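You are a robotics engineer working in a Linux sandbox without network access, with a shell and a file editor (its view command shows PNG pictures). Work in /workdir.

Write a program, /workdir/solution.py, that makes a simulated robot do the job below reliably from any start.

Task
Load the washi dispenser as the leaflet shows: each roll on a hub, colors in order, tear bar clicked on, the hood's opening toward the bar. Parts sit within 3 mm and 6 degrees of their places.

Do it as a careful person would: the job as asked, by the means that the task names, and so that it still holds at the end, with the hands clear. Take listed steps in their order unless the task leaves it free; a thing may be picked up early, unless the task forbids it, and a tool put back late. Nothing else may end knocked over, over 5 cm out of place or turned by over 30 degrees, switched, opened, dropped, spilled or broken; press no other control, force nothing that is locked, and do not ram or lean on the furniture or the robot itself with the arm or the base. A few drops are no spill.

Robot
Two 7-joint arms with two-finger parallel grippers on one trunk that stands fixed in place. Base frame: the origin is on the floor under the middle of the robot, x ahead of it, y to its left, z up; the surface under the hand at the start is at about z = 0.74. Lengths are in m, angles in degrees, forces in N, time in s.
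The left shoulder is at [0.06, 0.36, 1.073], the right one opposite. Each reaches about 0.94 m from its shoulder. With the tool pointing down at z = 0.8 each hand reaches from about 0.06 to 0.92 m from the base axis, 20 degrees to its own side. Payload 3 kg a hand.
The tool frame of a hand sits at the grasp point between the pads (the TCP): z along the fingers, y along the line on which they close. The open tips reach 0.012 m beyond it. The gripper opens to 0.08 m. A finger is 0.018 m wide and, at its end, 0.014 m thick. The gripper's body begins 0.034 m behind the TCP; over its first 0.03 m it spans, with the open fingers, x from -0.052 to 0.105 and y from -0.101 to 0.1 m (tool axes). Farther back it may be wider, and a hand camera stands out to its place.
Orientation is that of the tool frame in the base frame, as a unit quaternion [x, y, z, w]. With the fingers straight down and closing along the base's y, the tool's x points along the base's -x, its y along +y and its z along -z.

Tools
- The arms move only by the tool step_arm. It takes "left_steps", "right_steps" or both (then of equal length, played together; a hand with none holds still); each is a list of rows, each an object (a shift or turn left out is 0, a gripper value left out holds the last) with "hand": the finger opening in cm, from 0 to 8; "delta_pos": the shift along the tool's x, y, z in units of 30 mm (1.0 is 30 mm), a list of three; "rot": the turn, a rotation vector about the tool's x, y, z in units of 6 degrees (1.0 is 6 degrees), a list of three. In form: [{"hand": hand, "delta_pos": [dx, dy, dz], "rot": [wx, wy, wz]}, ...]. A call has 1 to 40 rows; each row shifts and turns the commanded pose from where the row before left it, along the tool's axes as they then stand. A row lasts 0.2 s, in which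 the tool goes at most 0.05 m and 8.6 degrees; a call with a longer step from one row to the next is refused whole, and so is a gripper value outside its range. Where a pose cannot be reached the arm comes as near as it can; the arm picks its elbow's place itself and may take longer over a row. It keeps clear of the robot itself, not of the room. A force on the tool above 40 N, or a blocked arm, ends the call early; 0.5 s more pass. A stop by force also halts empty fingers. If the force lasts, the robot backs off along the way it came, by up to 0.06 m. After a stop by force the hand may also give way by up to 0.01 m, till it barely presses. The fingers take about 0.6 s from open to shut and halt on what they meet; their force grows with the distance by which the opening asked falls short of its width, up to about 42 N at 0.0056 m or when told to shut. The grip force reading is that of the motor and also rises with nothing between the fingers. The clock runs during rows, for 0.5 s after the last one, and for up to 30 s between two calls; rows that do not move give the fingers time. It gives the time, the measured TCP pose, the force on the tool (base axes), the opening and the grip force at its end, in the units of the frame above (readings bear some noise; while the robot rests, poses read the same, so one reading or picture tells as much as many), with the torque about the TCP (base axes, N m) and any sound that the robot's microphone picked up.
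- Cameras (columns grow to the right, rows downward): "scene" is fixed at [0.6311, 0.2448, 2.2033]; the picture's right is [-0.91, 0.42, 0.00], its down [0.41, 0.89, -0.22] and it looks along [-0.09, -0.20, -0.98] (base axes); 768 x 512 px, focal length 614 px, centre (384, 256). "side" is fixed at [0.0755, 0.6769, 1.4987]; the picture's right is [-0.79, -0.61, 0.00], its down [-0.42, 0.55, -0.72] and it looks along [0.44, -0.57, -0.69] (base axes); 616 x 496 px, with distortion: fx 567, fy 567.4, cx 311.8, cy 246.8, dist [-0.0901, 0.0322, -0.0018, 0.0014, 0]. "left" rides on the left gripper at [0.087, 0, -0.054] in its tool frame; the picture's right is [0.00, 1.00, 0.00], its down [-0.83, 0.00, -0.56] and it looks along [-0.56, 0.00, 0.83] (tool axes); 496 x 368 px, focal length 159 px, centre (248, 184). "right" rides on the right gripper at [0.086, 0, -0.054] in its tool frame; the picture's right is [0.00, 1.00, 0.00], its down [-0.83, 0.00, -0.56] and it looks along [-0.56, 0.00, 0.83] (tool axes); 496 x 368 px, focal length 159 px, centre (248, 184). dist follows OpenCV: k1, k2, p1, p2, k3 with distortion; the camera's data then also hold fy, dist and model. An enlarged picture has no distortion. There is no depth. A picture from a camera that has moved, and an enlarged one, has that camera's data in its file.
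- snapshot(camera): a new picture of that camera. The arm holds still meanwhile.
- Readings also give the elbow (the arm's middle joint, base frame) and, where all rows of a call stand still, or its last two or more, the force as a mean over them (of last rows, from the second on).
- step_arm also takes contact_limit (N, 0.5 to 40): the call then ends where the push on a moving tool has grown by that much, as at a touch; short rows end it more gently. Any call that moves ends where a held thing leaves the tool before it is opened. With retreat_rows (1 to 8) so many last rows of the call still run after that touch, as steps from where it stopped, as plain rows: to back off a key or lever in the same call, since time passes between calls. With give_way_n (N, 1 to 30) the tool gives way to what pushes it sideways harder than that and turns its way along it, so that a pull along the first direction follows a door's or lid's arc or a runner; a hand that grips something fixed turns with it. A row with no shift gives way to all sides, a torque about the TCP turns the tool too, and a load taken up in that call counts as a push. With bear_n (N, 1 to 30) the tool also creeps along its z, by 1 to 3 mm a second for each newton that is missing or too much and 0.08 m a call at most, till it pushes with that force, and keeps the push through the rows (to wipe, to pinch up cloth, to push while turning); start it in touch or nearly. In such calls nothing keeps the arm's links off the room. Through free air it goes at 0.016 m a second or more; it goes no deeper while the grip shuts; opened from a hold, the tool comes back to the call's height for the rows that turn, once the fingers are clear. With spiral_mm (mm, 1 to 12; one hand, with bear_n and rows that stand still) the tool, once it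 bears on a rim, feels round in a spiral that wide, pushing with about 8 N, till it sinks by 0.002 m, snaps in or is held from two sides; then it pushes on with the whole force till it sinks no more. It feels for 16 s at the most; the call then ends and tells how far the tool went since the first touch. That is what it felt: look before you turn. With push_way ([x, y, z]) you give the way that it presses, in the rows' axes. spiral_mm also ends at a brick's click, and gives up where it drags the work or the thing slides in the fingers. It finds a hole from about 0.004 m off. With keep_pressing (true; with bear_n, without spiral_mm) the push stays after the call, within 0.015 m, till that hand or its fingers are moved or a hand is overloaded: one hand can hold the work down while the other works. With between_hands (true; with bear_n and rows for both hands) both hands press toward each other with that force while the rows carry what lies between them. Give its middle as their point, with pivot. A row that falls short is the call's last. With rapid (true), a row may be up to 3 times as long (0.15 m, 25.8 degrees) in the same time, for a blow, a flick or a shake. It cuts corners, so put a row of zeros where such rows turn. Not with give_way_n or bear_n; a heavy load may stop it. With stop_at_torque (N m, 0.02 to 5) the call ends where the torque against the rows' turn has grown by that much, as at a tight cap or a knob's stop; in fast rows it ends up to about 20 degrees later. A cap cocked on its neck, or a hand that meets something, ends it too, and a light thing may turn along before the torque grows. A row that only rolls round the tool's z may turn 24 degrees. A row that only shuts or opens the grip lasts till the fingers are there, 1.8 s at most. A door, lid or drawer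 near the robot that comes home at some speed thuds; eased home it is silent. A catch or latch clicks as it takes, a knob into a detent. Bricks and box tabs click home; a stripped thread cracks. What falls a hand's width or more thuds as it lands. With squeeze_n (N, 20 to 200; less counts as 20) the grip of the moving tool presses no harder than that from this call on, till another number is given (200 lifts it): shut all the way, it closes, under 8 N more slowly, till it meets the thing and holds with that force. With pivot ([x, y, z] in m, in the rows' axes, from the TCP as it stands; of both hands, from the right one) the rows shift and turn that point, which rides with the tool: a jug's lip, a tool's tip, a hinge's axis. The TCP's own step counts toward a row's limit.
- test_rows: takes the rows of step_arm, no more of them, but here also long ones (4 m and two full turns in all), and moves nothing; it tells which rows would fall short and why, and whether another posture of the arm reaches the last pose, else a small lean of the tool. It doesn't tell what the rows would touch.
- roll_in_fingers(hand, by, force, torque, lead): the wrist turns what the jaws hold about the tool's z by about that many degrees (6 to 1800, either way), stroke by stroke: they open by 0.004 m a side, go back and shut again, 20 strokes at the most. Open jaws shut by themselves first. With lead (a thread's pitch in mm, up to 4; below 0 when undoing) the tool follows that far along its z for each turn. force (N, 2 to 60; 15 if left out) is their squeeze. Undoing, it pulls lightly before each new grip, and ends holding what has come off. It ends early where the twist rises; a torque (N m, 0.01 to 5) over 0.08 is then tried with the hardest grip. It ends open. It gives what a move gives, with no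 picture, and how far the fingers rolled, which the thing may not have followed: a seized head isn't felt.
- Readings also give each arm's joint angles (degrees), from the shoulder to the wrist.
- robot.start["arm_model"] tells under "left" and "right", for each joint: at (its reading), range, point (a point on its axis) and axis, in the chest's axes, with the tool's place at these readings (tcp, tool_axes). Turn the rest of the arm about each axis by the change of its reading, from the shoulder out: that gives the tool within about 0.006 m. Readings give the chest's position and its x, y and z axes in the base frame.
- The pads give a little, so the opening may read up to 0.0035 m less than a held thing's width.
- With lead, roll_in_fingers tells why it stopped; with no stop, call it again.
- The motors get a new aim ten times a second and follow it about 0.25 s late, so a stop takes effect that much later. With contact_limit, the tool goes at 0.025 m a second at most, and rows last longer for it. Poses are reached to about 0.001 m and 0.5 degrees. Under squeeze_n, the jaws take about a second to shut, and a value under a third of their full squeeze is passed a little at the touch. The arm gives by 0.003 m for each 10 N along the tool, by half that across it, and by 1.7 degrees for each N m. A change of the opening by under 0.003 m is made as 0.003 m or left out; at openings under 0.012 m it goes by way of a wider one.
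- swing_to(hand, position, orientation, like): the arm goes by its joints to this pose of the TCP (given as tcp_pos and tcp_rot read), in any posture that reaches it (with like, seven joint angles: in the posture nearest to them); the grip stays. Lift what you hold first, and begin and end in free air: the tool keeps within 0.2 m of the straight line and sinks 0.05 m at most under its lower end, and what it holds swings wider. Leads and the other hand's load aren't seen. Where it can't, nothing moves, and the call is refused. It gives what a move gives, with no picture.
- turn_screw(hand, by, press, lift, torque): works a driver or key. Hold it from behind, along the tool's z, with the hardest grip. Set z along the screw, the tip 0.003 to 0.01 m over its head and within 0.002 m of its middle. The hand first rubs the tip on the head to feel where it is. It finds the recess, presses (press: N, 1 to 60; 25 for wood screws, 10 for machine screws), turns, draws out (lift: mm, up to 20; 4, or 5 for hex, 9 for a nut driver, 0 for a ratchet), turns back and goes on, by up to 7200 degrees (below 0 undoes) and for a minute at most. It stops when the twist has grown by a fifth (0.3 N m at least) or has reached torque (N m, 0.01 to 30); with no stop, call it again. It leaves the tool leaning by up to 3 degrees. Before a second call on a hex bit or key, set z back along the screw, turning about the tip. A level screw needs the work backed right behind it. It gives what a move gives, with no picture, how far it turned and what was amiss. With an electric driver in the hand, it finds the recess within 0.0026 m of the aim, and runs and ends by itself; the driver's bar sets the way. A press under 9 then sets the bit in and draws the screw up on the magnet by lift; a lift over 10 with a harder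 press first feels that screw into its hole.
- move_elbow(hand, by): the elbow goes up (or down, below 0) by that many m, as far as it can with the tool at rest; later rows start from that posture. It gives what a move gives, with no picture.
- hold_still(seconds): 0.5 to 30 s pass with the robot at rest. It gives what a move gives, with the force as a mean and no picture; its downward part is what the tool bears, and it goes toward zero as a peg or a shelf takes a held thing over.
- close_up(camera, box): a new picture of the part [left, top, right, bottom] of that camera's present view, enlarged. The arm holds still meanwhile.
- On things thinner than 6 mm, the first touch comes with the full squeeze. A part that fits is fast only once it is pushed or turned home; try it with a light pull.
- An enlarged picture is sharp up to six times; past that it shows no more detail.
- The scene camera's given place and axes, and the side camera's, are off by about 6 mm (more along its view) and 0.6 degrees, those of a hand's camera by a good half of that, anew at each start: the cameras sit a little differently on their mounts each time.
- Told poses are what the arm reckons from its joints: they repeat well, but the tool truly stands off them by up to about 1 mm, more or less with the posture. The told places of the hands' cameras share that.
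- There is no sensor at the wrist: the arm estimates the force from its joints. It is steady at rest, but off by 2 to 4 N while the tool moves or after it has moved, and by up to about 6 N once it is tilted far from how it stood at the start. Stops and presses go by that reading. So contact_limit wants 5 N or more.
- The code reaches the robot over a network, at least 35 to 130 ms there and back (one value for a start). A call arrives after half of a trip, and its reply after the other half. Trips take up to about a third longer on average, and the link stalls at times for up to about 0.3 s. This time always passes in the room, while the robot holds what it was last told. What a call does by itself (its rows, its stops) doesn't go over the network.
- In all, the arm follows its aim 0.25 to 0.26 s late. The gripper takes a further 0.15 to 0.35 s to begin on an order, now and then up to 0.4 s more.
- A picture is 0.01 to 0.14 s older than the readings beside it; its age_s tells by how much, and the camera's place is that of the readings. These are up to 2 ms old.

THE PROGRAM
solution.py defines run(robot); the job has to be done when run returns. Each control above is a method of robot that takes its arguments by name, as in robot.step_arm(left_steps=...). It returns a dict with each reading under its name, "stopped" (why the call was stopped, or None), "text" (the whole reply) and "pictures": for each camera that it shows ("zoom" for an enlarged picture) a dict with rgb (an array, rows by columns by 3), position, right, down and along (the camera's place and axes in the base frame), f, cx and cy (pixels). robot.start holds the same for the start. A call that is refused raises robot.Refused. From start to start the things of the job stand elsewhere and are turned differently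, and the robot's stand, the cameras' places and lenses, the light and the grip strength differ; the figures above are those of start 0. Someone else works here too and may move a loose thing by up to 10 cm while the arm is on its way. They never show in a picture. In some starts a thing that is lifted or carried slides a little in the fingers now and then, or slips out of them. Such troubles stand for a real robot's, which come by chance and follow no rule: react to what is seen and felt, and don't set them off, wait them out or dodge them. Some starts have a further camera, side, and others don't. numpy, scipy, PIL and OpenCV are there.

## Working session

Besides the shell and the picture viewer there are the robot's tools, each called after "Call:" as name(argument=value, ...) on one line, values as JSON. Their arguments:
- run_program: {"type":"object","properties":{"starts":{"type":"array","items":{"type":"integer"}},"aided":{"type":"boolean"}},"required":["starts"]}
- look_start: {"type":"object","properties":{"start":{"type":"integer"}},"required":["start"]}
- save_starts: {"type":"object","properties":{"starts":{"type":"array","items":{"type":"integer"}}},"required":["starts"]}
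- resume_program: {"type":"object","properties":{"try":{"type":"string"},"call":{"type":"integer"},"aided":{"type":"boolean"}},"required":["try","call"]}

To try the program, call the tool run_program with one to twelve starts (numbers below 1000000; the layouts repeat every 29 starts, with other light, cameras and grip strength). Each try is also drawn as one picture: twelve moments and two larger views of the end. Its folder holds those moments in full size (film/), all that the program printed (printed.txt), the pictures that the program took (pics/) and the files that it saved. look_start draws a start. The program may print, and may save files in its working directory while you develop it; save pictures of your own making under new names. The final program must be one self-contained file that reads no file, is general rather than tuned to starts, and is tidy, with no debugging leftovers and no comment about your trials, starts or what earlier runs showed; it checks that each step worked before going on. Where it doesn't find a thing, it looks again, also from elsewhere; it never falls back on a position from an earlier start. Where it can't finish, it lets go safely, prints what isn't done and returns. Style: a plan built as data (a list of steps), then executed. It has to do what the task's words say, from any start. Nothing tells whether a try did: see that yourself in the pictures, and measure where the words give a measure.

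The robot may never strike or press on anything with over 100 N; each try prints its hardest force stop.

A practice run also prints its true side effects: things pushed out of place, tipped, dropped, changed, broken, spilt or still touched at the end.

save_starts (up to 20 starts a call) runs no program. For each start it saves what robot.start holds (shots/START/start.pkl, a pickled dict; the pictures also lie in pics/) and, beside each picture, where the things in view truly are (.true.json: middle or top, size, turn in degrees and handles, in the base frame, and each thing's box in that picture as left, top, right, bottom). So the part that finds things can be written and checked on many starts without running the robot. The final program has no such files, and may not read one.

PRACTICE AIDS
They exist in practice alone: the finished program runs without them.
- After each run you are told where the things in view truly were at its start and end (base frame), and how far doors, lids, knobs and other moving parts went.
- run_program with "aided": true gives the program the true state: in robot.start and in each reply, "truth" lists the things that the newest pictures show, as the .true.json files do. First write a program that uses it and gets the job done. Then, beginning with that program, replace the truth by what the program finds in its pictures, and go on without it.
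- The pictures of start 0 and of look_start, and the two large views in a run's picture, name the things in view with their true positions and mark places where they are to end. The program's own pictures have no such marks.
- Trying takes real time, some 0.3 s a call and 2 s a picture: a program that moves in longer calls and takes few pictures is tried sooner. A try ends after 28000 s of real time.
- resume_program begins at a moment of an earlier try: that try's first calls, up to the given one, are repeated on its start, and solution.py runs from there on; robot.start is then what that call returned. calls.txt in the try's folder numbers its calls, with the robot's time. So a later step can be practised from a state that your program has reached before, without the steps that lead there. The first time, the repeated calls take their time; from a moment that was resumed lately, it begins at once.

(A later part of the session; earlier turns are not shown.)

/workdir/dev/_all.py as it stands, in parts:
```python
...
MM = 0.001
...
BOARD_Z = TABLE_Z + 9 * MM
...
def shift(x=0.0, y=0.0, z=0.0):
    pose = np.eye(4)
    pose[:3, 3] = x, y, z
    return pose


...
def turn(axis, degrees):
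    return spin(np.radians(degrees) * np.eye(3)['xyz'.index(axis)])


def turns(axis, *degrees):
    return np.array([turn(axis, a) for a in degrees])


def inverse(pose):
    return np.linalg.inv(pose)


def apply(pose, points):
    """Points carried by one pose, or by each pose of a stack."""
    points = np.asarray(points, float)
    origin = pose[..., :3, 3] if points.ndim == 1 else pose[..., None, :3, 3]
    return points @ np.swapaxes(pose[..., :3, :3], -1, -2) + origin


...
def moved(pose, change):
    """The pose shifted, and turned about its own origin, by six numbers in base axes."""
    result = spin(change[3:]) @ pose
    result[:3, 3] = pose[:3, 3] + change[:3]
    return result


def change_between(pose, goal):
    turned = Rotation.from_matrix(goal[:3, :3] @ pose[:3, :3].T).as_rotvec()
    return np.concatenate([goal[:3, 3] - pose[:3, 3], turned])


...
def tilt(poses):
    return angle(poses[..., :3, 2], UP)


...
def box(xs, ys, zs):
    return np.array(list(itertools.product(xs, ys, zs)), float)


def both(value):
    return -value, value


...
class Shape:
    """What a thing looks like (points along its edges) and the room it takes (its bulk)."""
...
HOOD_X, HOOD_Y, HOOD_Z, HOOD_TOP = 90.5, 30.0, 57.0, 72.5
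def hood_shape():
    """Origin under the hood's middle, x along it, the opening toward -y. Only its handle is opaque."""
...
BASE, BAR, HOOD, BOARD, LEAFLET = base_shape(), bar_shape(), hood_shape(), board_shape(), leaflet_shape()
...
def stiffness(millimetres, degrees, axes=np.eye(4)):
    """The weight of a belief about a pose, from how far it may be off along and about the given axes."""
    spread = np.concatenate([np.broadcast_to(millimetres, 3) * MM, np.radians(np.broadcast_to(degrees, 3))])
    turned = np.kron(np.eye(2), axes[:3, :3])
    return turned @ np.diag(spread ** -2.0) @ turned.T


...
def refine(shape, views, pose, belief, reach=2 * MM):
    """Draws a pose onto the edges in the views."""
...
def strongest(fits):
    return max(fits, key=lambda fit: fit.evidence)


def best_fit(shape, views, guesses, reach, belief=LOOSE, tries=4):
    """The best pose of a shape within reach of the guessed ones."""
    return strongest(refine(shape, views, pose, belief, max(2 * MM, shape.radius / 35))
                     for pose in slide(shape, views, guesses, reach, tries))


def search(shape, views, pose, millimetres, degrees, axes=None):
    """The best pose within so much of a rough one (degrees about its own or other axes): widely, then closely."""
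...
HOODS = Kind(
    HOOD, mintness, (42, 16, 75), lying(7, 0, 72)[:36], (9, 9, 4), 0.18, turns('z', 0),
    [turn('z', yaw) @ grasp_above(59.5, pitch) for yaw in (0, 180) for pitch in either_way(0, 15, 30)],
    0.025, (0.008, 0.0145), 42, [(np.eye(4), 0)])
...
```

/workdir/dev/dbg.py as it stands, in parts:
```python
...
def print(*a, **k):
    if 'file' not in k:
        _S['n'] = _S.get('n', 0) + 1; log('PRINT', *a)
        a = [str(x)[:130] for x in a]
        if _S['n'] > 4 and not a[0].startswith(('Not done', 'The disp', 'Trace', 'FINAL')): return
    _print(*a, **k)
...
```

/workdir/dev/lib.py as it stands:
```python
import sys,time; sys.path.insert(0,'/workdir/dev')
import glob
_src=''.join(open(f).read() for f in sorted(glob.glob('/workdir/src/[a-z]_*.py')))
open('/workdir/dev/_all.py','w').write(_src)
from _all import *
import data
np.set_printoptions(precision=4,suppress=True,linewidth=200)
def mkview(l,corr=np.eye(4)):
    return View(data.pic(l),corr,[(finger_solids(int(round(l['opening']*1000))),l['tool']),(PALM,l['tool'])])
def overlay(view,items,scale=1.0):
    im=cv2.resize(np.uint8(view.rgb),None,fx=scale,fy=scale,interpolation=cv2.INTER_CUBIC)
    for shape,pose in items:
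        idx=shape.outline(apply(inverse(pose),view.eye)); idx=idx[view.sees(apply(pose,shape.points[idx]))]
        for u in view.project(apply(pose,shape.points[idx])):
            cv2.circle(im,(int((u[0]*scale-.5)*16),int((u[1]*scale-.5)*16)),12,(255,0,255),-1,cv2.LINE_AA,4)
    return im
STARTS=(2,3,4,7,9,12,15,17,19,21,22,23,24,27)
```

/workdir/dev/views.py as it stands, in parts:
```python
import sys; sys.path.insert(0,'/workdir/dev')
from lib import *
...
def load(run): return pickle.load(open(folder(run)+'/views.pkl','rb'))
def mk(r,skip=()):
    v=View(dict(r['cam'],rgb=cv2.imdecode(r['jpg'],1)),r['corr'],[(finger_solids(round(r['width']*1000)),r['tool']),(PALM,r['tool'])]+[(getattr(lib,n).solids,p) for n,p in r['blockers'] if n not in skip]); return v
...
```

View /tmp/s.png

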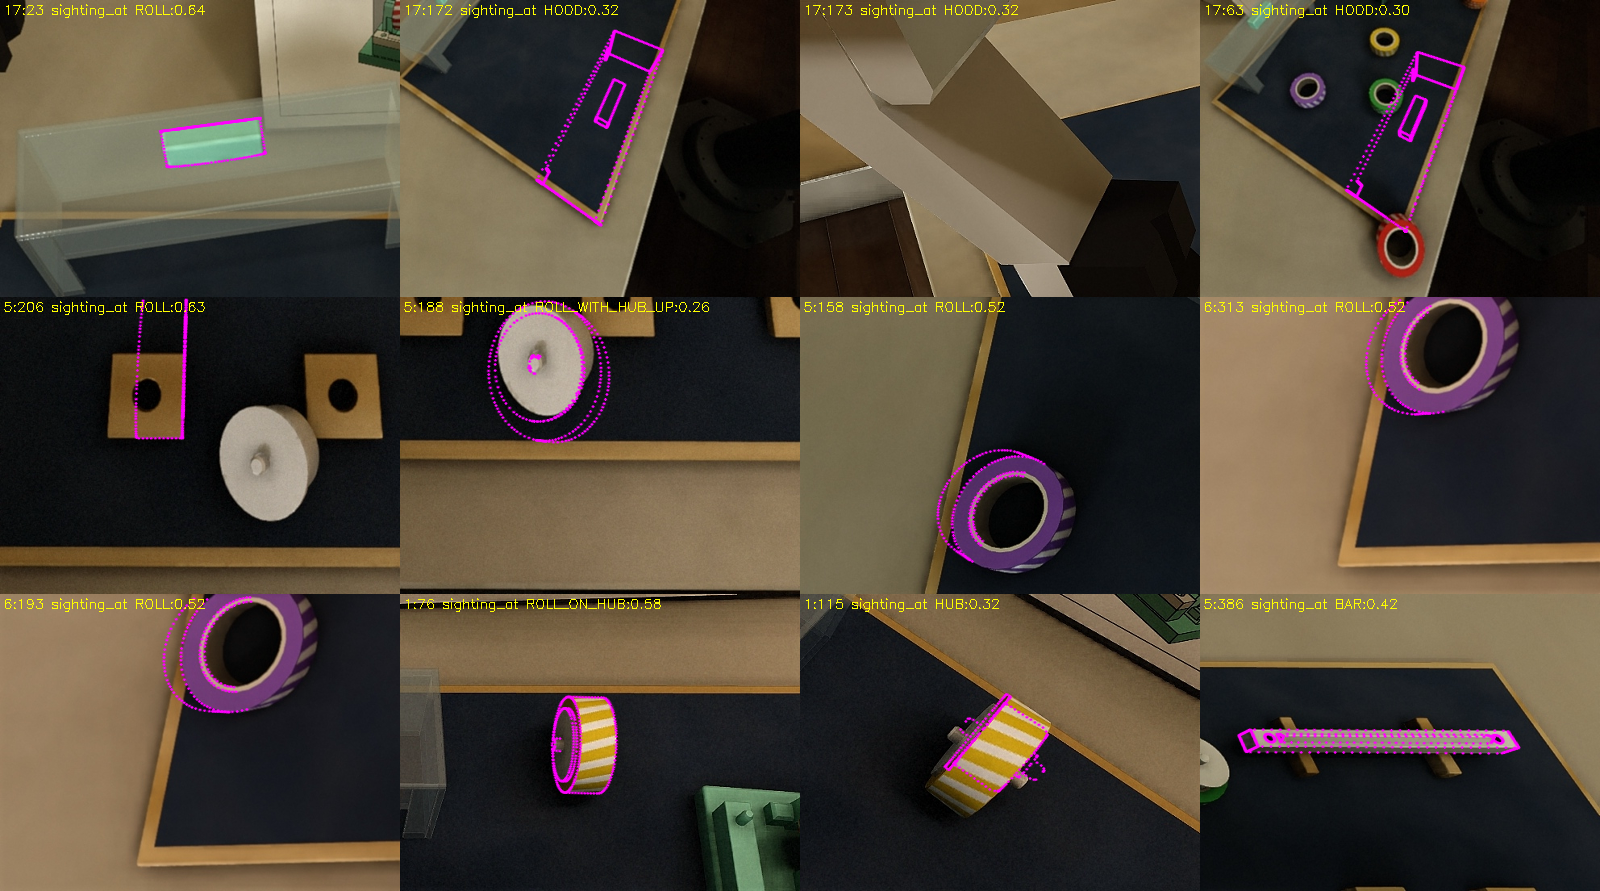

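```bash
cd /workdir; cat > /tmp/h.py <<'E'
import sys; sys.path.insert(0,'/workdir/dev')
from views import *
HANDLE=Shape([box(both(21.4), both(5.9), (HOOD_Z, HOOD_TOP))],step=1.5)
for f in sorted(glob.glob('/workdir/runs/01[4-9]_*')):
    try: V=load(f.split('/')[-1])
    except Exception: continue
    for i,r in enumerate(V):
        if not r.get('load') or r['load'][0]!='HOOD': continue
        T=[t for t in r['truth'] if 'hood' in t['name']]
        if not T: continue
        v=mk(r,skip=('HOOD',)); tool=r['tool']; pose=r['load'][1]; held=inverse(tool)@pose
        rough = search(HOOD, [v], pose, 6, (3, 12, 1), tool).pose
        slid = moved(held, change_between(held, inverse(tool) @ rough) * [1, 0, 1, 0, 1, 0])
        belief = stiffness((1.5, 0.3, 1.5), (1.5, 3, 0.5), tool)
        s=f"{f.split('/')[-1]:12} {i+1:3} "
        for st in held,slid:
            fit=refine(HOOD,[v],tool@st,belief); h=refine(HANDLE,[v],fit.pose,stiffness(.1,.1),MM)
            s+=f"| sh{fit.share:.2f} ev{fit.evidence:4.0f} h{h.share:.2f} err{np.round((apply(fit.pose,HOOD.middle)-T[0]['centre'])*1000,1)} t{tilt(fit.pose):.0f}/{T[0]['tilt']:.0f} "
        print(s)
        break
E
python /tmp/h.py
```

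```text
017_start0   102 | sh0.41 ev  94 h0.16 err[-0.  -0.3 -0.1] t0/0 | sh0.41 ev  94 h0.16 err[-0.  -0.3 -0.2] t0/0 
017_start19  112 | sh0.23 ev  39 h0.19 err[1.  0.5 0.2] t1/1 | sh0.22 ev  36 h0.36 err[ 2.1  1.1 -0.2] t0/1 
017_start9   1078 | sh0.18 ev  19 h0.23 err[ 0.5 -0.7  1.1] t1/0 | sh0.33 ev  67 h0.19 err[ 0.6 -1.4 -1. ] t1/0 
019_start1   206 | sh0.28 ev  51 h0.33 err[-0.2  0.4 -1. ] t1/1 | sh0.27 ev  50 h0.22 err[ -4.5   0.7 -10.4] t12/1 
019_start10  118 | sh0.34 ev  72 h0.30 err[ 0.4 -0.3 -0.2] t1/1 | sh0.33 ev  72 h0.28 err[ 2.5 -0.7 -4.9] t6/1 
019_start12  126 | sh0.39 ev  87 h0.33 err[ 0.1 -0.4 -0. ] t0/0 | sh0.34 ev  70 h0.35 err[ 0.9 -0.4 -0.3] t2/0 
019_start17  190 | sh0.28 ev  48 h0.20 err[-0.4 -0.1 -0.8] t0/0 | sh0.29 ev  57 h0.16 err[  1.    5.5 -13.2] t15/0 
019_start25  109 | sh0.34 ev  66 h0.29 err[ 0.2  1.2 -0.6] t1/1 | sh0.34 ev  67 h0.29 err[ 0.2  1.2 -0.7] t1/1 
019_start6   487 | sh0.36 ev  76 h0.15 err[ 0.3 -0.  -0.5] t0/0 | sh0.35 ev  76 h0.16 err[ 0.3 -0.  -0.4] t0/0 
019_start8   103 | sh0.27 ev  48 h0.14 err[0.3 0.2 0.4] t1/0 | sh0.28 ev  52 h0.18 err[-1.5 -0.2 -4.7] t4/0 
```

```bash
cd /workdir; cat > /tmp/h.py <<'E'
import sys; sys.path.insert(0,'/workdir/dev')
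from views import *
HANDLE=Shape([box(both(21.4), both(5.9), (HOOD_Z, HOOD_TOP))],step=1.5)
H2=hood_shape(); H2.solids=H2.bulk
for f in sorted(glob.glob('/workdir/runs/01[4-9]_*')):
    try: V=load(f.split('/')[-1])
    except Exception: continue
    for i,r in enumerate(V):
        if not r.get('load') or r['load'][0]!='HOOD': continue
        T=[t for t in r['truth'] if 'hood' in t['name']]
        if not T: continue
        v=mk(r,skip=('HOOD',)); tool=r['tool']; pose=r['load'][1]; held=inverse(tool)@pose
        rough = search(H2, [v], pose, 6, (3, 12, 1), tool).pose
        slid = moved(held, change_between(held, inverse(tool) @ rough) * [1, 0, 1, 0, 1, 0])
        belief = stiffness((1.5, 0.3, 1.5), (1.5, 3, 0.5), tool)
        s=f"{f.split('/')[-1]:12} {i+1:3} "
        for st in held,slid:
            fit=refine(H2,[v],tool@st,belief); h=refine(HANDLE,[v],fit.pose,stiffness(.1,.1),MM)
            s+=f"| sh{fit.share:.2f} ev{fit.evidence:4.0f} h{h.share:.2f} err{np.round((apply(fit.pose,HOOD.middle)-T[0]['centre'])*1000,1)} t{tilt(fit.pose):.0f}/{T[0]['tilt']:.0f} "
        print(s)
        if f.endswith(('start1','start17','start8')) and '019' in f:
            fit=refine(H2,[v],pose,belief)
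            cv2.imwrite(f'/tmp/h{f.split("start")[-1]}.png',overlay(v,[(H2,fit.pose)],2.0)[...,::-1])
        break
ims=[cv2.imread(f'/tmp/h{k}.png')[100:,250:750] for k in (1,17,8)]
cv2.imwrite('/tmp/s.png',np.hstack(ims))
E
python /tmp/h.py
```

```text
017_start0   102 | sh0.52 ev  77 h0.17 err[-0.1 -0.3 -0.2] t0/0 | sh0.45 ev  82 h0.28 err[-0.  -0.3 -1.1] t1/0 
017_start19  112 | sh0.33 ev  51 h0.28 err[0.4 0.5 0.1] t0/1 | sh0.30 ev  41 h0.39 err[2.1 1.  0.1] t0/1 
017_start9   1078 | sh0.33 ev  36 h0.28 err[ 0.5 -0.4  1.2] t1/0 | sh0.40 ev  51 h0.22 err[ 0.6 -1.  -0.8] t1/0 
019_start1   206 | sh0.53 ev  67 h0.32 err[-0.2  0.4 -1. ] t1/1 | sh0.52 ev  66 h0.35 err[-0.1  0.4 -0.4] t1/1 
019_start10  118 | sh0.50 ev  66 h0.31 err[ 0.4 -0.3 -0.2] t1/1 | sh0.46 ev  59 h0.28 err[ 0.5 -0.3 -0.2] t1/1 
019_start12  126 | sh0.49 ev  91 h0.33 err[ 0.1 -0.4 -0. ] t0/0 | sh0.49 ev  91 h0.34 err[ 0.1 -0.4  0. ] t0/0 
019_start17  190 | sh0.51 ev  59 h0.20 err[-0.5 -0.1 -0.8] t0/0 | sh0.52 ev  60 h0.21 err[-0.4 -0.1 -0.9] t1/0 
019_start25  109 | sh0.57 ev  64 h0.29 err[ 0.1  1.2 -0.6] t0/1 | sh0.57 ev  63 h0.28 err[ 0.1  1.2 -0.9] t1/1 
019_start6   487 | sh0.43 ev  78 h0.15 err[ 0.3 -0.  -0.6] t0/0 | sh0.42 ev  77 h0.16 err[ 0.3 -0.  -0.5] t0/0 
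019_start8   103 | sh0.44 ev  52 h0.20 err[0.1 0.1 0. ] t1/0 | sh0.38 ev  64 h0.25 err[-1.3 -0.2 -2.2] t4/0 
```

View /tmp/s.png

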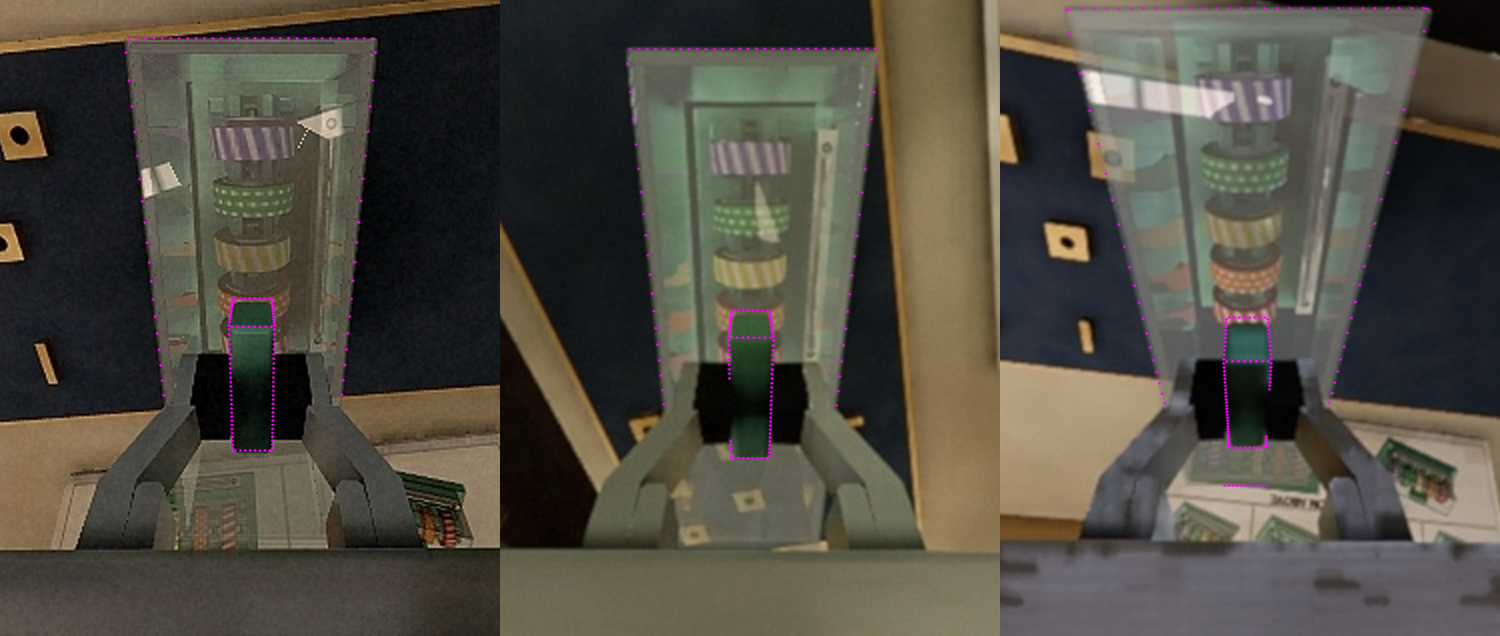

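```bash
cd /workdir; cat > /tmp/h.py <<'E'
import sys; sys.path.insert(0,'/workdir/dev')
from views import *
import collections
handle=box(both(21.4), both(5.9), (HOOD_Z, HOOD_TOP))
HANDLE=Shape([handle],step=1.5)
H3=Shape([handle,box(both(HOOD_X),both(HOOD_Y),(0,HOOD_Z))],step=1.5)
res=collections.defaultdict(list)
for f in sorted(glob.glob('/workdir/runs/01[9]_*')):
    V=load(f.split('/')[-1]); n=0
    for i,r in enumerate(V):
        if 'HOOD' not in r['fits'] or (r.get('load') and r['load'][0]=='HOOD'): continue
        pose,share,ev=r['fits']['HOOD']
        views=[r]
        if i+1<len(V) and 'HOOD' in V[i+1]['fits'] and V[i+1]['fits']['HOOD'][1]==share: continue
        if 'HOOD' in V[i-1]['fits'] and V[i-1]['fits']['HOOD'][1]==share: views.append(V[i-1])
        T=[t for q in views for t in q['truth'] if 'hood' in t['name']]
        true=bool(T) and np.linalg.norm(apply(pose,HOOD.middle)-T[0]['centre'])<0.01
        if not true and share<0.14: continue
        vs=[mk(q,skip=('HOOD',)) for q in views]
        who=r['who'][-1]
        if who=='sighting_at':
            fit=best_fit(H3,vs,shift(*(pose[:2,3]+[.006,-.004]))@np.array(HOODS.guesses),0.022,tries=6)
            fit=strongest([fit,search(H3,vs,fit.pose,6,HOODS.doubt)])
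        else: fit=search(H3,vs,pose,6,HOODS.doubt)
        h=refine(HANDLE,vs,fit.pose,stiffness(.5,.5),MM)
        e0,e1=[np.round((apply(p,HOOD.middle)-T[0]['centre'])*1000,1) if T else None for p in (pose,fit.pose)]
        print(f"{f.split('start')[-1]:3}{i+1:4} {who[:8]:8} {true:1} old {share:.2f} {e0} t{tilt(pose):.0f} new {fit.share:.2f} {e1} t{tilt(fit.pose):.0f} handle {h.share:.2f}")
E
python /tmp/h.py > /tmp/h.txt & cat > /tmp/t.py <<'E'
import sys; sys.path.insert(0,'/workdir/dev')
from views import *
import collections
rng=np.random.default_rng(0); out=collections.defaultdict(list)
for f in sorted(glob.glob('/workdir/runs/019_*')):
    V=load(f.split('/')[-1])
    for i,r in enumerate(V):
        if 'BASE' not in r['fits'] or r['who'][-1] not in ('line_up','hang_roll'): continue
        T=[t for t in r['truth'] if 'base' in t['name']]
        if not T: continue
        true=shift(*T[0]['centre'][:2],BOARD_Z)@turn('z',T[0]['yaw'])
        v=mk(r,skip=('BASE',)); tag=(r['load'] or ['none'])[0]
        belief=stiffness((3, 3, 1), (0.3, 0.3, 1))
        ref=refine(BASE,[v],true,belief)
        out[tag,'true'].append((ref.share,np.linalg.norm(ref.pose[:2,3]-true[:2,3])*1000))
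        for d in (2,3.5):
            a=rng.uniform(0,6.28); p=shift(d*MM*np.cos(a),d*MM*np.sin(a))@true
            for reach in 2,4:
                fit=refine(BASE,[v],p,belief,reach*MM); out[tag,f'off{d} r{reach}'].append((fit.share,np.linalg.norm(fit.pose[:2,3]-ref.pose[:2,3])*1000))
        a=rng.uniform(0,6.28); d=rng.uniform(10,80); p=shift(d*MM*np.cos(a),d*MM*np.sin(a))@true
        fit=refine(BASE,[v],p,belief,3*MM); out[tag,'moved'].append((fit.share,d))
for k in sorted(out):
    a=np.array(out[k]); print(k,len(a),'share',np.percentile(a[:,0],[0,10,50,90,100]).round(2),'err',np.percentile(a[:,1],[50,75,90,100]).round(1))
E
python /tmp/t.py; wait; cat /tmp/h.txt | awk '{k=$1" "$3" "$4; if (c[k]++<2) print}'
```

```text
('BAR', 'moved') 16 share [0.03 0.03 0.04 0.09 0.13] err [62.6 74.3 76.7 79.6]
('BAR', 'off2 r2') 16 share [0.07 0.21 0.42 0.47 0.48] err [0.1 0.2 1.5 3.3]
('BAR', 'off2 r4') 16 share [0.2  0.32 0.43 0.48 0.53] err [0.  0.1 0.1 4.5]
('BAR', 'off3.5 r2') 16 share [0.1  0.12 0.21 0.4  0.47] err [2.7 3.4 4.2 5.1]
('BAR', 'off3.5 r4') 16 share [0.16 0.25 0.36 0.47 0.49] err [0.1 1.5 2.4 3.6]
('BAR', 'true') 16 share [0.31 0.33 0.43 0.48 0.53] err [0.6 1.  1.3 1.4]
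('HOOD', 'moved') 17 share [0.03 0.05 0.06 0.1  0.17] err [62.4 68.6 74.9 77. ]
('HOOD', 'off2 r2') 17 share [0.08 0.11 0.21 0.25 0.26] err [1.7 3.2 3.8 4.8]
('HOOD', 'off2 r4') 17 share [0.18 0.19 0.24 0.34 0.4 ] err [0.1 0.3 3.3 3.8]
('HOOD', 'off3.5 r2') 17 share [0.07 0.09 0.16 0.27 0.31] err [3.8 4.2 4.6 5.3]
('HOOD', 'off3.5 r4') 17 share [0.08 0.1  0.16 0.27 0.31] err [3.6 4.2 4.9 5.6]
('HOOD', 'true') 17 share [0.18 0.21 0.23 0.34 0.4 ] err [0.6 0.9 1.3 2.2]
('ROLL_ON_HUB', 'moved') 89 share [0.02 0.03 0.06 0.11 0.51] err [39.8 56.8 69.5 79.2]
('ROLL_ON_HUB', 'off2 r2') 89 share [0.26 0.31 0.44 0.54 0.63] err [0.1 0.1 1.9 3.1]
('ROLL_ON_HUB', 'off2 r4') 89 share [0.27 0.34 0.45 0.54 0.63] err [0.1 0.1 0.1 3.6]
('ROLL_ON_HUB', 'off3.5 r2') 89 share [0.07 0.09 0.21 0.43 0.56] err [2.8 3.6 4.4 5.9]
('ROLL_ON_HUB', 'off3.5 r4') 89 share [0.07 0.24 0.44 0.54 0.64] err [0.1 0.3 3.1 6. ]
('ROLL_ON_HUB', 'true') 89 share [0.28 0.36 0.46 0.55 0.63] err [0.5 0.8 1.1 1.6]
('none', 'moved') 38 share [0.03 0.04 0.07 0.11 0.17] err [43.5 60.7 69.9 78. ]
('none', 'off2 r2') 38 share [0.21 0.44 0.54 0.62 0.66] err [0.  0.  0.  1.9]
('none', 'off2 r4') 38 share [0.4  0.45 0.55 0.62 0.66] err [0. 0. 0. 0.]
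('none', 'off3.5 r2') 38 share [0.1  0.14 0.31 0.56 0.61] err [1.8 2.8 4.3 4.8]
('none', 'off3.5 r4') 38 share [0.16 0.41 0.54 0.62 0.65] err [0.  0.1 0.3 4.7]
('none', 'true') 38 share [0.4  0.45 0.55 0.62 0.66] err [0.6 0.8 1.1 1.5]
1    25 sighting 1 old 0.24 [1.3 0.  0.1] t1 new 0.32 [0.1 0.1 0.6] t1 handle 0.29
1    86 sighting 1 old 0.27 [ 2.6  1.7 -2.2] t0 new 0.31 [ 1.3  0.6 -0.5] t1 handle 0.33
1   205 inspect  1 old 0.25 [ 0.1 -0.2  0.1] t0 new 0.38 [0.5 0.1 1.6] t1 handle 0.25
10   25 sighting 1 old 0.29 [-0.  -0.2  0.1] t0 new 0.35 [-0.  -0.1 -0.2] t1 handle 0.23
10   95 sighting 1 old 0.27 [-0.  -0.2  0.1] t0 new 0.35 [-0.  -0.2 -0.3] t1 handle 0.24
10  117 inspect  1 old 0.33 [ 0.8  0.5 -0.2] t1 new 0.53 [ 0.9  0.5 -0.4] t1 handle 0.21
10  121 look_fro 1 old 0.37 [ 0.5 -0.6  0.5] t0 new 0.45 [ 0.5 -0.5  0.5] t0 handle 0.36
12   25 sighting 1 old 0.27 [ 1.1 -1.4  0.4] t0 new 0.34 [ 1.1 -1.6  0.2] t1 handle 0.29
12  103 sighting 1 old 0.27 [ 1.6 -0.2 -2.5] t0 new 0.33 [ 0.9 -1.5 -1.9] t0 handle 0.18
12  125 inspect  1 old 0.36 [-0.  -1.2 -0.3] t0 new 0.44 [ 0.  -1.1  0.5] t0 handle 0.33
12  129 look_fro 1 old 0.28 [-0.2 -0.7  0.3] t0 new 0.34 [-0.3 -0.8  0.4] t0 handle 0.25
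17   60 sighting 0 old 0.17 [-375.6 -376.4   -7. ] t1 new 0.17 [-374.4 -358.5    1.2] t2 handle 0.06
17   62 sighting 0 old 0.16 [-189.2   30.6   -1.3] t1 new 0.18 [-192.    30.6    1.6] t2 handle 0.04
17  175 look_fro 0 old 0.16 [-255.4   27.8   -2.1] t1 new 0.16 [-257.6   16.2   -7.5] t9 handle 0.03
17  186 sighting 1 old 0.25 [-0.2  0.8 -1.1] t1 new 0.30 [-0.2  0.7 -1.1] t1 handle 0.27
17  189 inspect  1 old 0.23 [-0.4 -0.6  0.6] t0 new 0.39 [-0.3 -0.7  0.7] t0 handle 0.37
17  204 sighting 1 old 0.29 [ 0.6  0.9 -0.3] t0 new 0.38 [ 0.6  0.9 -0.3] t0 handle 0.25
17  207 inspect  1 old 0.35 [-0.1 -0.3 -0.5] t0 new 0.45 [-0.9 -0.1 -0.4] t1 handle 0.45
17  211 look_fro 1 old 0.44 [-0.8  0.9  0.7] t2 new 0.50 [-0.7  0.9  0.7] t1 handle 0.44
25   25 sighting 1 old 0.32 [-0.1  0.1 -1.1] t1 new 0.42 [-0.2 -0.  -1.4] t0 handle 0.33
25   87 sighting 1 old 0.33 [ 0.   0.2 -0. ] t1 new 0.42 [-0.   0.2  0.1] t1 handle 0.36
25  107 look_fro 1 old 0.31 [-1.1 -0.   0.2] t0 new 0.41 [-1.1 -0.1  0.3] t0 handle 0.34
25  108 inspect  1 old 0.25 [-1.   0.1  0.4] t0 new 0.60 [-0.4  0.7  1.3] t1 handle 0.39
25  112 look_fro 1 old 0.38 [-0.1  1.1  0.7] t1 new 0.46 [-0.2  1.1  0.7] t1 handle 0.31
5    25 sighting 1 old 0.31 [-1.  -0.3 -0.4] t0 new 0.38 [-0.9 -0.3 -0.4] t0 handle 0.24
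5    86 sighting 1 old 0.29 [-1.2 -0.4 -0.1] t0 new 0.36 [-1.1 -0.4 -0.3] t0 handle 0.22
6    46 sighting 0 old 0.14 [ -23.4 -492.9   -0.1] t2 new 0.12 [  -7.8 -500.8    2.6] t5 handle 0.04
6    77 sighting 0 old 0.14 [-102.3   69.8   -2.1] t1 new 0.11 [-101.1   76.9   -9.5] t6 handle 0.11
6   440 sighting 1 old 0.33 [-0.9  0.3  0.5] t0 new 0.45 [-1.   0.2  1. ] t0 handle 0.33
6   476 sighting 1 old 0.34 [-0.5  0.5  0.4] t0 new 0.46 [-0.6  0.5  0.8] t0 handle 0.32
6   486 inspect  1 old 0.36 [ 0.3  0.6 -0. ] t0 new 0.50 [ 0.3  0.5 -0.1] t0 handle 0.33
6   490 look_fro 1 old 0.38 [-0.2  0.4  0.2] t0 new 0.45 [-0.2  0.4  0.3] t1 handle 0.30
8    25 sighting 1 old 0.30 [ 0.1  0.4 -0.5] t9 new 0.44 [ 0.2  0.4 -0.4] t9 handle 0.41
8    78 sighting 1 old 0.29 [-0.4  0.2 -0.5] t9 new 0.45 [-0.3  0.4 -0.8] t9 handle 0.42
8   102 inspect  1 old 0.29 [-0.3  0.3 -0.3] t9 new 0.42 [-0.2  0.3 -0.4] t9 handle 0.33
8   106 look_fro 1 old 0.35 [-0.   0.9  0.5] t1 new 0.40 [-0.1  0.9  0.5] t1 handle 0.28
```

```bash
cd /workdir; cat > /tmp/t.py <<'E'
import sys; sys.path.insert(0,'/workdir/dev')
from views import *
import collections
from multiprocessing import Pool
def one(f):
    rng=np.random.default_rng(0); out=[]
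    V=load(f.split('/')[-1])
    for i,r in enumerate(V):
        if 'BASE' not in r['fits'] or r['who'][-1] not in ('line_up',): continue
        T=[t for t in r['truth'] if 'base' in t['name']]
        if not T: continue
        true=shift(*T[0]['centre'][:2],BOARD_Z)@turn('z',T[0]['yaw'])
        v=mk(r,skip=('BASE',)); tag=(r['load'] or ['none'])[0]
        belief=stiffness((3, 3, 1), (0.3, 0.3, 1))
        ref=refine(BASE,[v],true,belief)
        for d in (0.7,2,3.5,None):
            a=rng.uniform(0,6.28); dd=d or rng.uniform(10,80); p=shift(dd*MM*np.cos(a),dd*MM*np.sin(a))@true
            A=refine(BASE,[v],p,belief,3*MM); B=best_fit(BASE,[v],p@turns('z',-1,0,1),0.005,belief,tries=3)
            out.append((tag,str(d),A.share,np.linalg.norm(A.pose[:2,3]-ref.pose[:2,3])*1000,B.share,np.linalg.norm(B.pose[:2,3]-ref.pose[:2,3])*1000))
    return out
R=sum(Pool(2).map(one,sorted(glob.glob('/workdir/runs/019_*'))),[])
for k in sorted({r[:2] for r in R}):
    a=np.array([r[2:] for r in R if r[:2]==k]); s=f'{k} {len(a)}'
    for fac in (1.0,1.15,1.3):
        b=a[:,2]>fac*a[:,0]; e=np.where(b,a[:,3],a[:,1]); sh=np.where(b,a[:,2],a[:,0])
        s+=f' | {fac}: bad {np.sum(e>1)} max {e.max():.1f}'
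    print(s,np.percentile(sh,[0,10,50,90,100]).round(2))
E
time python /tmp/t.py
```

```text
('BAR', '0.7') 16 | 1.0: bad 0 max 0.2 | 1.15: bad 0 max 0.0 | 1.3: bad 0 max 0.0 [0.3  0.33 0.43 0.48 0.53]
('BAR', '2') 16 | 1.0: bad 0 max 0.2 | 1.15: bad 0 max 0.1 | 1.3: bad 0 max 0.1 [0.31 0.33 0.43 0.48 0.53]
('BAR', '3.5') 16 | 1.0: bad 0 max 0.2 | 1.15: bad 0 max 0.2 | 1.3: bad 0 max 0.2 [0.31 0.32 0.43 0.48 0.53]
('BAR', 'None') 16 | 1.0: bad 16 max 53.8 | 1.15: bad 16 max 53.8 | 1.3: bad 16 max 53.8 [0.06 0.07 0.14 0.24 0.36]
('HOOD', '0.7') 17 | 1.0: bad 2 max 3.8 | 1.15: bad 2 max 3.8 | 1.3: bad 0 max 0.2 [0.18 0.21 0.23 0.34 0.4 ]
('HOOD', '2') 17 | 1.0: bad 2 max 4.3 | 1.15: bad 4 max 4.2 | 1.3: bad 3 max 4.2 [0.17 0.21 0.23 0.33 0.4 ]
('HOOD', '3.5') 17 | 1.0: bad 6 max 8.8 | 1.15: bad 8 max 4.3 | 1.3: bad 9 max 4.6 [0.14 0.15 0.24 0.33 0.41]
('HOOD', 'None') 17 | 1.0: bad 17 max 71.6 | 1.15: bad 17 max 71.6 | 1.3: bad 17 max 71.6 [0.06 0.07 0.11 0.16 0.2 ]
('ROLL_ON_HUB', '0.7') 89 | 1.0: bad 3 max 3.8 | 1.15: bad 1 max 2.1 | 1.3: bad 1 max 2.1 [0.3  0.37 0.46 0.55 0.63]
('ROLL_ON_HUB', '2') 89 | 1.0: bad 4 max 5.3 | 1.15: bad 5 max 3.3 | 1.3: bad 5 max 3.3 [0.28 0.36 0.46 0.55 0.63]
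('ROLL_ON_HUB', '3.5') 89 | 1.0: bad 5 max 5.4 | 1.15: bad 6 max 5.6 | 1.3: bad 9 max 5.6 [0.27 0.36 0.45 0.54 0.64]
('ROLL_ON_HUB', 'None') 89 | 1.0: bad 89 max 80.6 | 1.15: bad 89 max 79.7 | 1.3: bad 89 max 79.5 [0.03 0.04 0.07 0.14 0.51]
real	3m54.384s
user	7m41.936s
sys	0m2.298s
```

```bash
cd /workdir; awk 'NR>=218 && NR<=262' runs/019_start10/log.txt | grep -v -E "test_rows|^        (hood|tear|base|roll [1234])" | cut -c1-200; awk 'NR>=160 && NR<=178' runs/019_start17/log.txt | grep -v -E "test_rows|^        (hood|tear|base|roll [1234])" | cut -c1-200; cat dev/ed.py
```

```text
  553 c396 v80      measure_load ROLL:0.72 w45.0 held(-1.5,-0.4,8.2) ax(15,0,-55) roll 5 ROLL (0.570,0.156,0.812) t1 err(0.7,-0.1,1.2) T1
  558 c400 v80       STOP stopped in row 4 (left hand): the force on the tool changed by as much as was asked; the commanded pose now lies on the row's line, as far along as th
  558 c400 v80      feel short 1.0
  560 c403 v81      inspect ROLL:0.81 roll 5 ROLL (0.569,0.156,0.758) t1 err(1.0,-0.1,1.0) T0
  560 c403 v81   > insert_hub roll 5
  560 c403 v81    choose hub right cost 0.5 (0.500,-0.323,0.779) yaw-43 lean15
  565 c405 v81     travel l (0.551,0.600,1.050) yaw0 lean0 J(58,24,-90,119,26,63,-45)
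  568 c406 v81     unwind left (-17,1,-9,120,0,59,-26)
  571 c408 v81    travel r (0.500,-0.322,0.834) yaw-43 lean15 J(-14,14,16,141,11,37,35)
  571 c409 v82    inspect HUB:0.74 hub HUB (0.498,-0.322,0.764) t0 err(-0.3,0.1,0.7) T0
  571 c409 v82    choose hub right cost 0.5 (0.499,-0.323,0.779) yaw-43 lean15
  576 c413 v82    feel short 0.8
  582 c417 v82    ! insert_hub the fingers missed the hub HUB:0.74
  582 c417 v82   PRINT put a hub into roll 5: the fingers missed the hub
  582 c417 v82   > withdraw
  587 c421 v82    travel r (0.598,-0.164,1.030) yaw0 lean8 J(-4,12,24,110,-2,67,21)
  590 c423 v82    travel l (0.598,0.235,1.029) yaw0 lean8 J(3,7,10,114,0,66,13)
  590 c440 v99   survey 
        roll 5 ROLL (0.569,0.155,0.757) t1 err(0.7,-0.9,-0.1) T0 h-77
        hub HUB (0.544,-0.292,0.764) t31 err(0.4,1.6,1.4) T31 [25s]
  590 c440 v99   > insert_hub roll 5
  590 c440 v99    choose hub right cost 1.8 (0.541,-0.296,0.779) yaw34 lean4
  620 c442 v99     travel l (0.551,0.601,1.049) yaw-0 lean0 J(-16,2,-10,120,0,59,-26)
  623 c444 v99    travel r (0.542,-0.299,0.834) yaw34 lean4 J(-18,17,23,139,-6,27,-24)
  623 c445 v100   inspect HUB:0.86 hub HUB (0.543,-0.293,0.763) t30 err(-0.6,0.6,0.1) T31
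  623 c445 v100   choose hub right cost 1.8 (0.540,-0.297,0.778) yaw34 lean5
  628 c449 v100   feel short 0.8
  639 c456 v100   travel r (0.565,0.156,0.822) yaw172 lean30 J(25,49,28,92,-71,46,-76)
  639 c457 v101   measure_load HUB:0.77 w33.6 held(-5.6,-0.0,16.0) ax(29,1,-49) hub HUB (0.568,0.155,0.806) t1 err(-0.1,1.3,-0.3) T1
  639 c457 v101   track HUB:0.77 ROLL:0.68 roll 5 ROLL (0.568,0.157,0.757) t1 err(-0.0,0.7,-0.1) T0
  642 c461 v102   measure_load HUB:0.77 w33.6 held(-5.7,-0.3,15.4) ax(29,0,-49) hub HUB (0.568,0.157,0.788) t1 err(-0.0,0.8,0.8) T1
  642 c461 v102   track HUB:0.77 ROLL:0.65 roll 5 ROLL (0.568,0.157,0.757) t1 err(-0.1,0.9,-0.0) T0
  647 c465 v102   feel short 0.3
  649 c468 v103   inspect ROLL_WITH_HUB_UP:0.71 roll 5 ROLL_WITH_HUB_UP (0.568,0.157,0.757) t1 err(-0.0,0.7,0.1) T0
  649 c468 v103  > hang_roll roll 5
  649 c468 v103   choose roll 5 right cost 0.0 (0.568,0.156,0.770) yaw82 lean1
  654 c470 v103   travel r (0.569,0.156,0.826) yaw82 lean1 J(21,54,32,81,-31,54,-21)
  654 c471 v104   inspect ROLL_WITH_HUB_UP:0.62 roll 5 ROLL_WITH_HUB_UP (0.568,0.156,0.757) t0 err(0.1,0.4,0.2) T0
  407 c324 v96    feel short 1.0
  408 c325 v96    feel short 0.3
  410 c326 v96    feel short 0.4
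  412 c329 v97     track BASE:0.59 base BASE (0.644,-0.019,0.773) t0 y77.1 err(-0.8,0.9,0.4) T0 Y77.0
  412 c329 v97    confirm_mounted True BASE:0.59 ROLL_ON_HUB:0.57 wide washi roll (0.9,1.2,-0.5) T90
  412 c329 v97   > insert_hub roll 4
  412 c329 v97    > ferry
  412 c329 v97     choose roll 4 left cost 2.4 (0.755,0.257,0.813) yaw5 lean20
  418 c331 v97      travel r (0.549,-0.600,1.050) yaw0 lean0 J(42,2,-68,121,2,58,-28)
  421 c332 v97      unwind right (13,1,-39,121,1,59,-27)
  424 c334 v97     travel l (0.753,0.261,0.865) yaw5 lean20 J(-5,55,19,64,-7,81,16)
  424 c335 v98     inspect ROLL:0.54 roll 4 ROLL (0.744,0.252,0.811) t66 err(108.6,-45.6,53.7) T0
  424 c335 v98     choose roll 4 left cost 5.3 (0.751,0.254,0.819) yaw6 lean21
  430 c339 v98      STOP stopped in row 6 (left hand): the force on the tool changed by as much as was asked; the commanded pose now lies on the row's line, as far along as th
  430 c339 v98     feel short 5.9
  430 c339 v98     ! ferry the fingers met something on the way to the roll 4 ROLL:0.54
  430 c339 v98    ! insert_hub the fingers met something on the way to the roll 4 ROLL:0.54
  430 c339 v98   PRINT put a hub into roll 4: the fingers met something on the way to the roll 4
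  430 c339 v98   > withdraw
def sub(f,a,b,n=1):
    s=open('/workdir/src/'+f).read()
    assert s.count(a)>=1,(f,a)
    assert n==0 or s.count(a)==n,(f,a,s.count(a))
    open('/workdir/src/'+f,'w').write(s.replace(a,b))
def between(f,a,b,new):
    s=open('/workdir/src/'+f).read()
    i=s.index(a); j=len(s) if b is None else s.index(b,i+1)
    open('/workdir/src/'+f,'w').write(s[:i]+new+s[j:])
```

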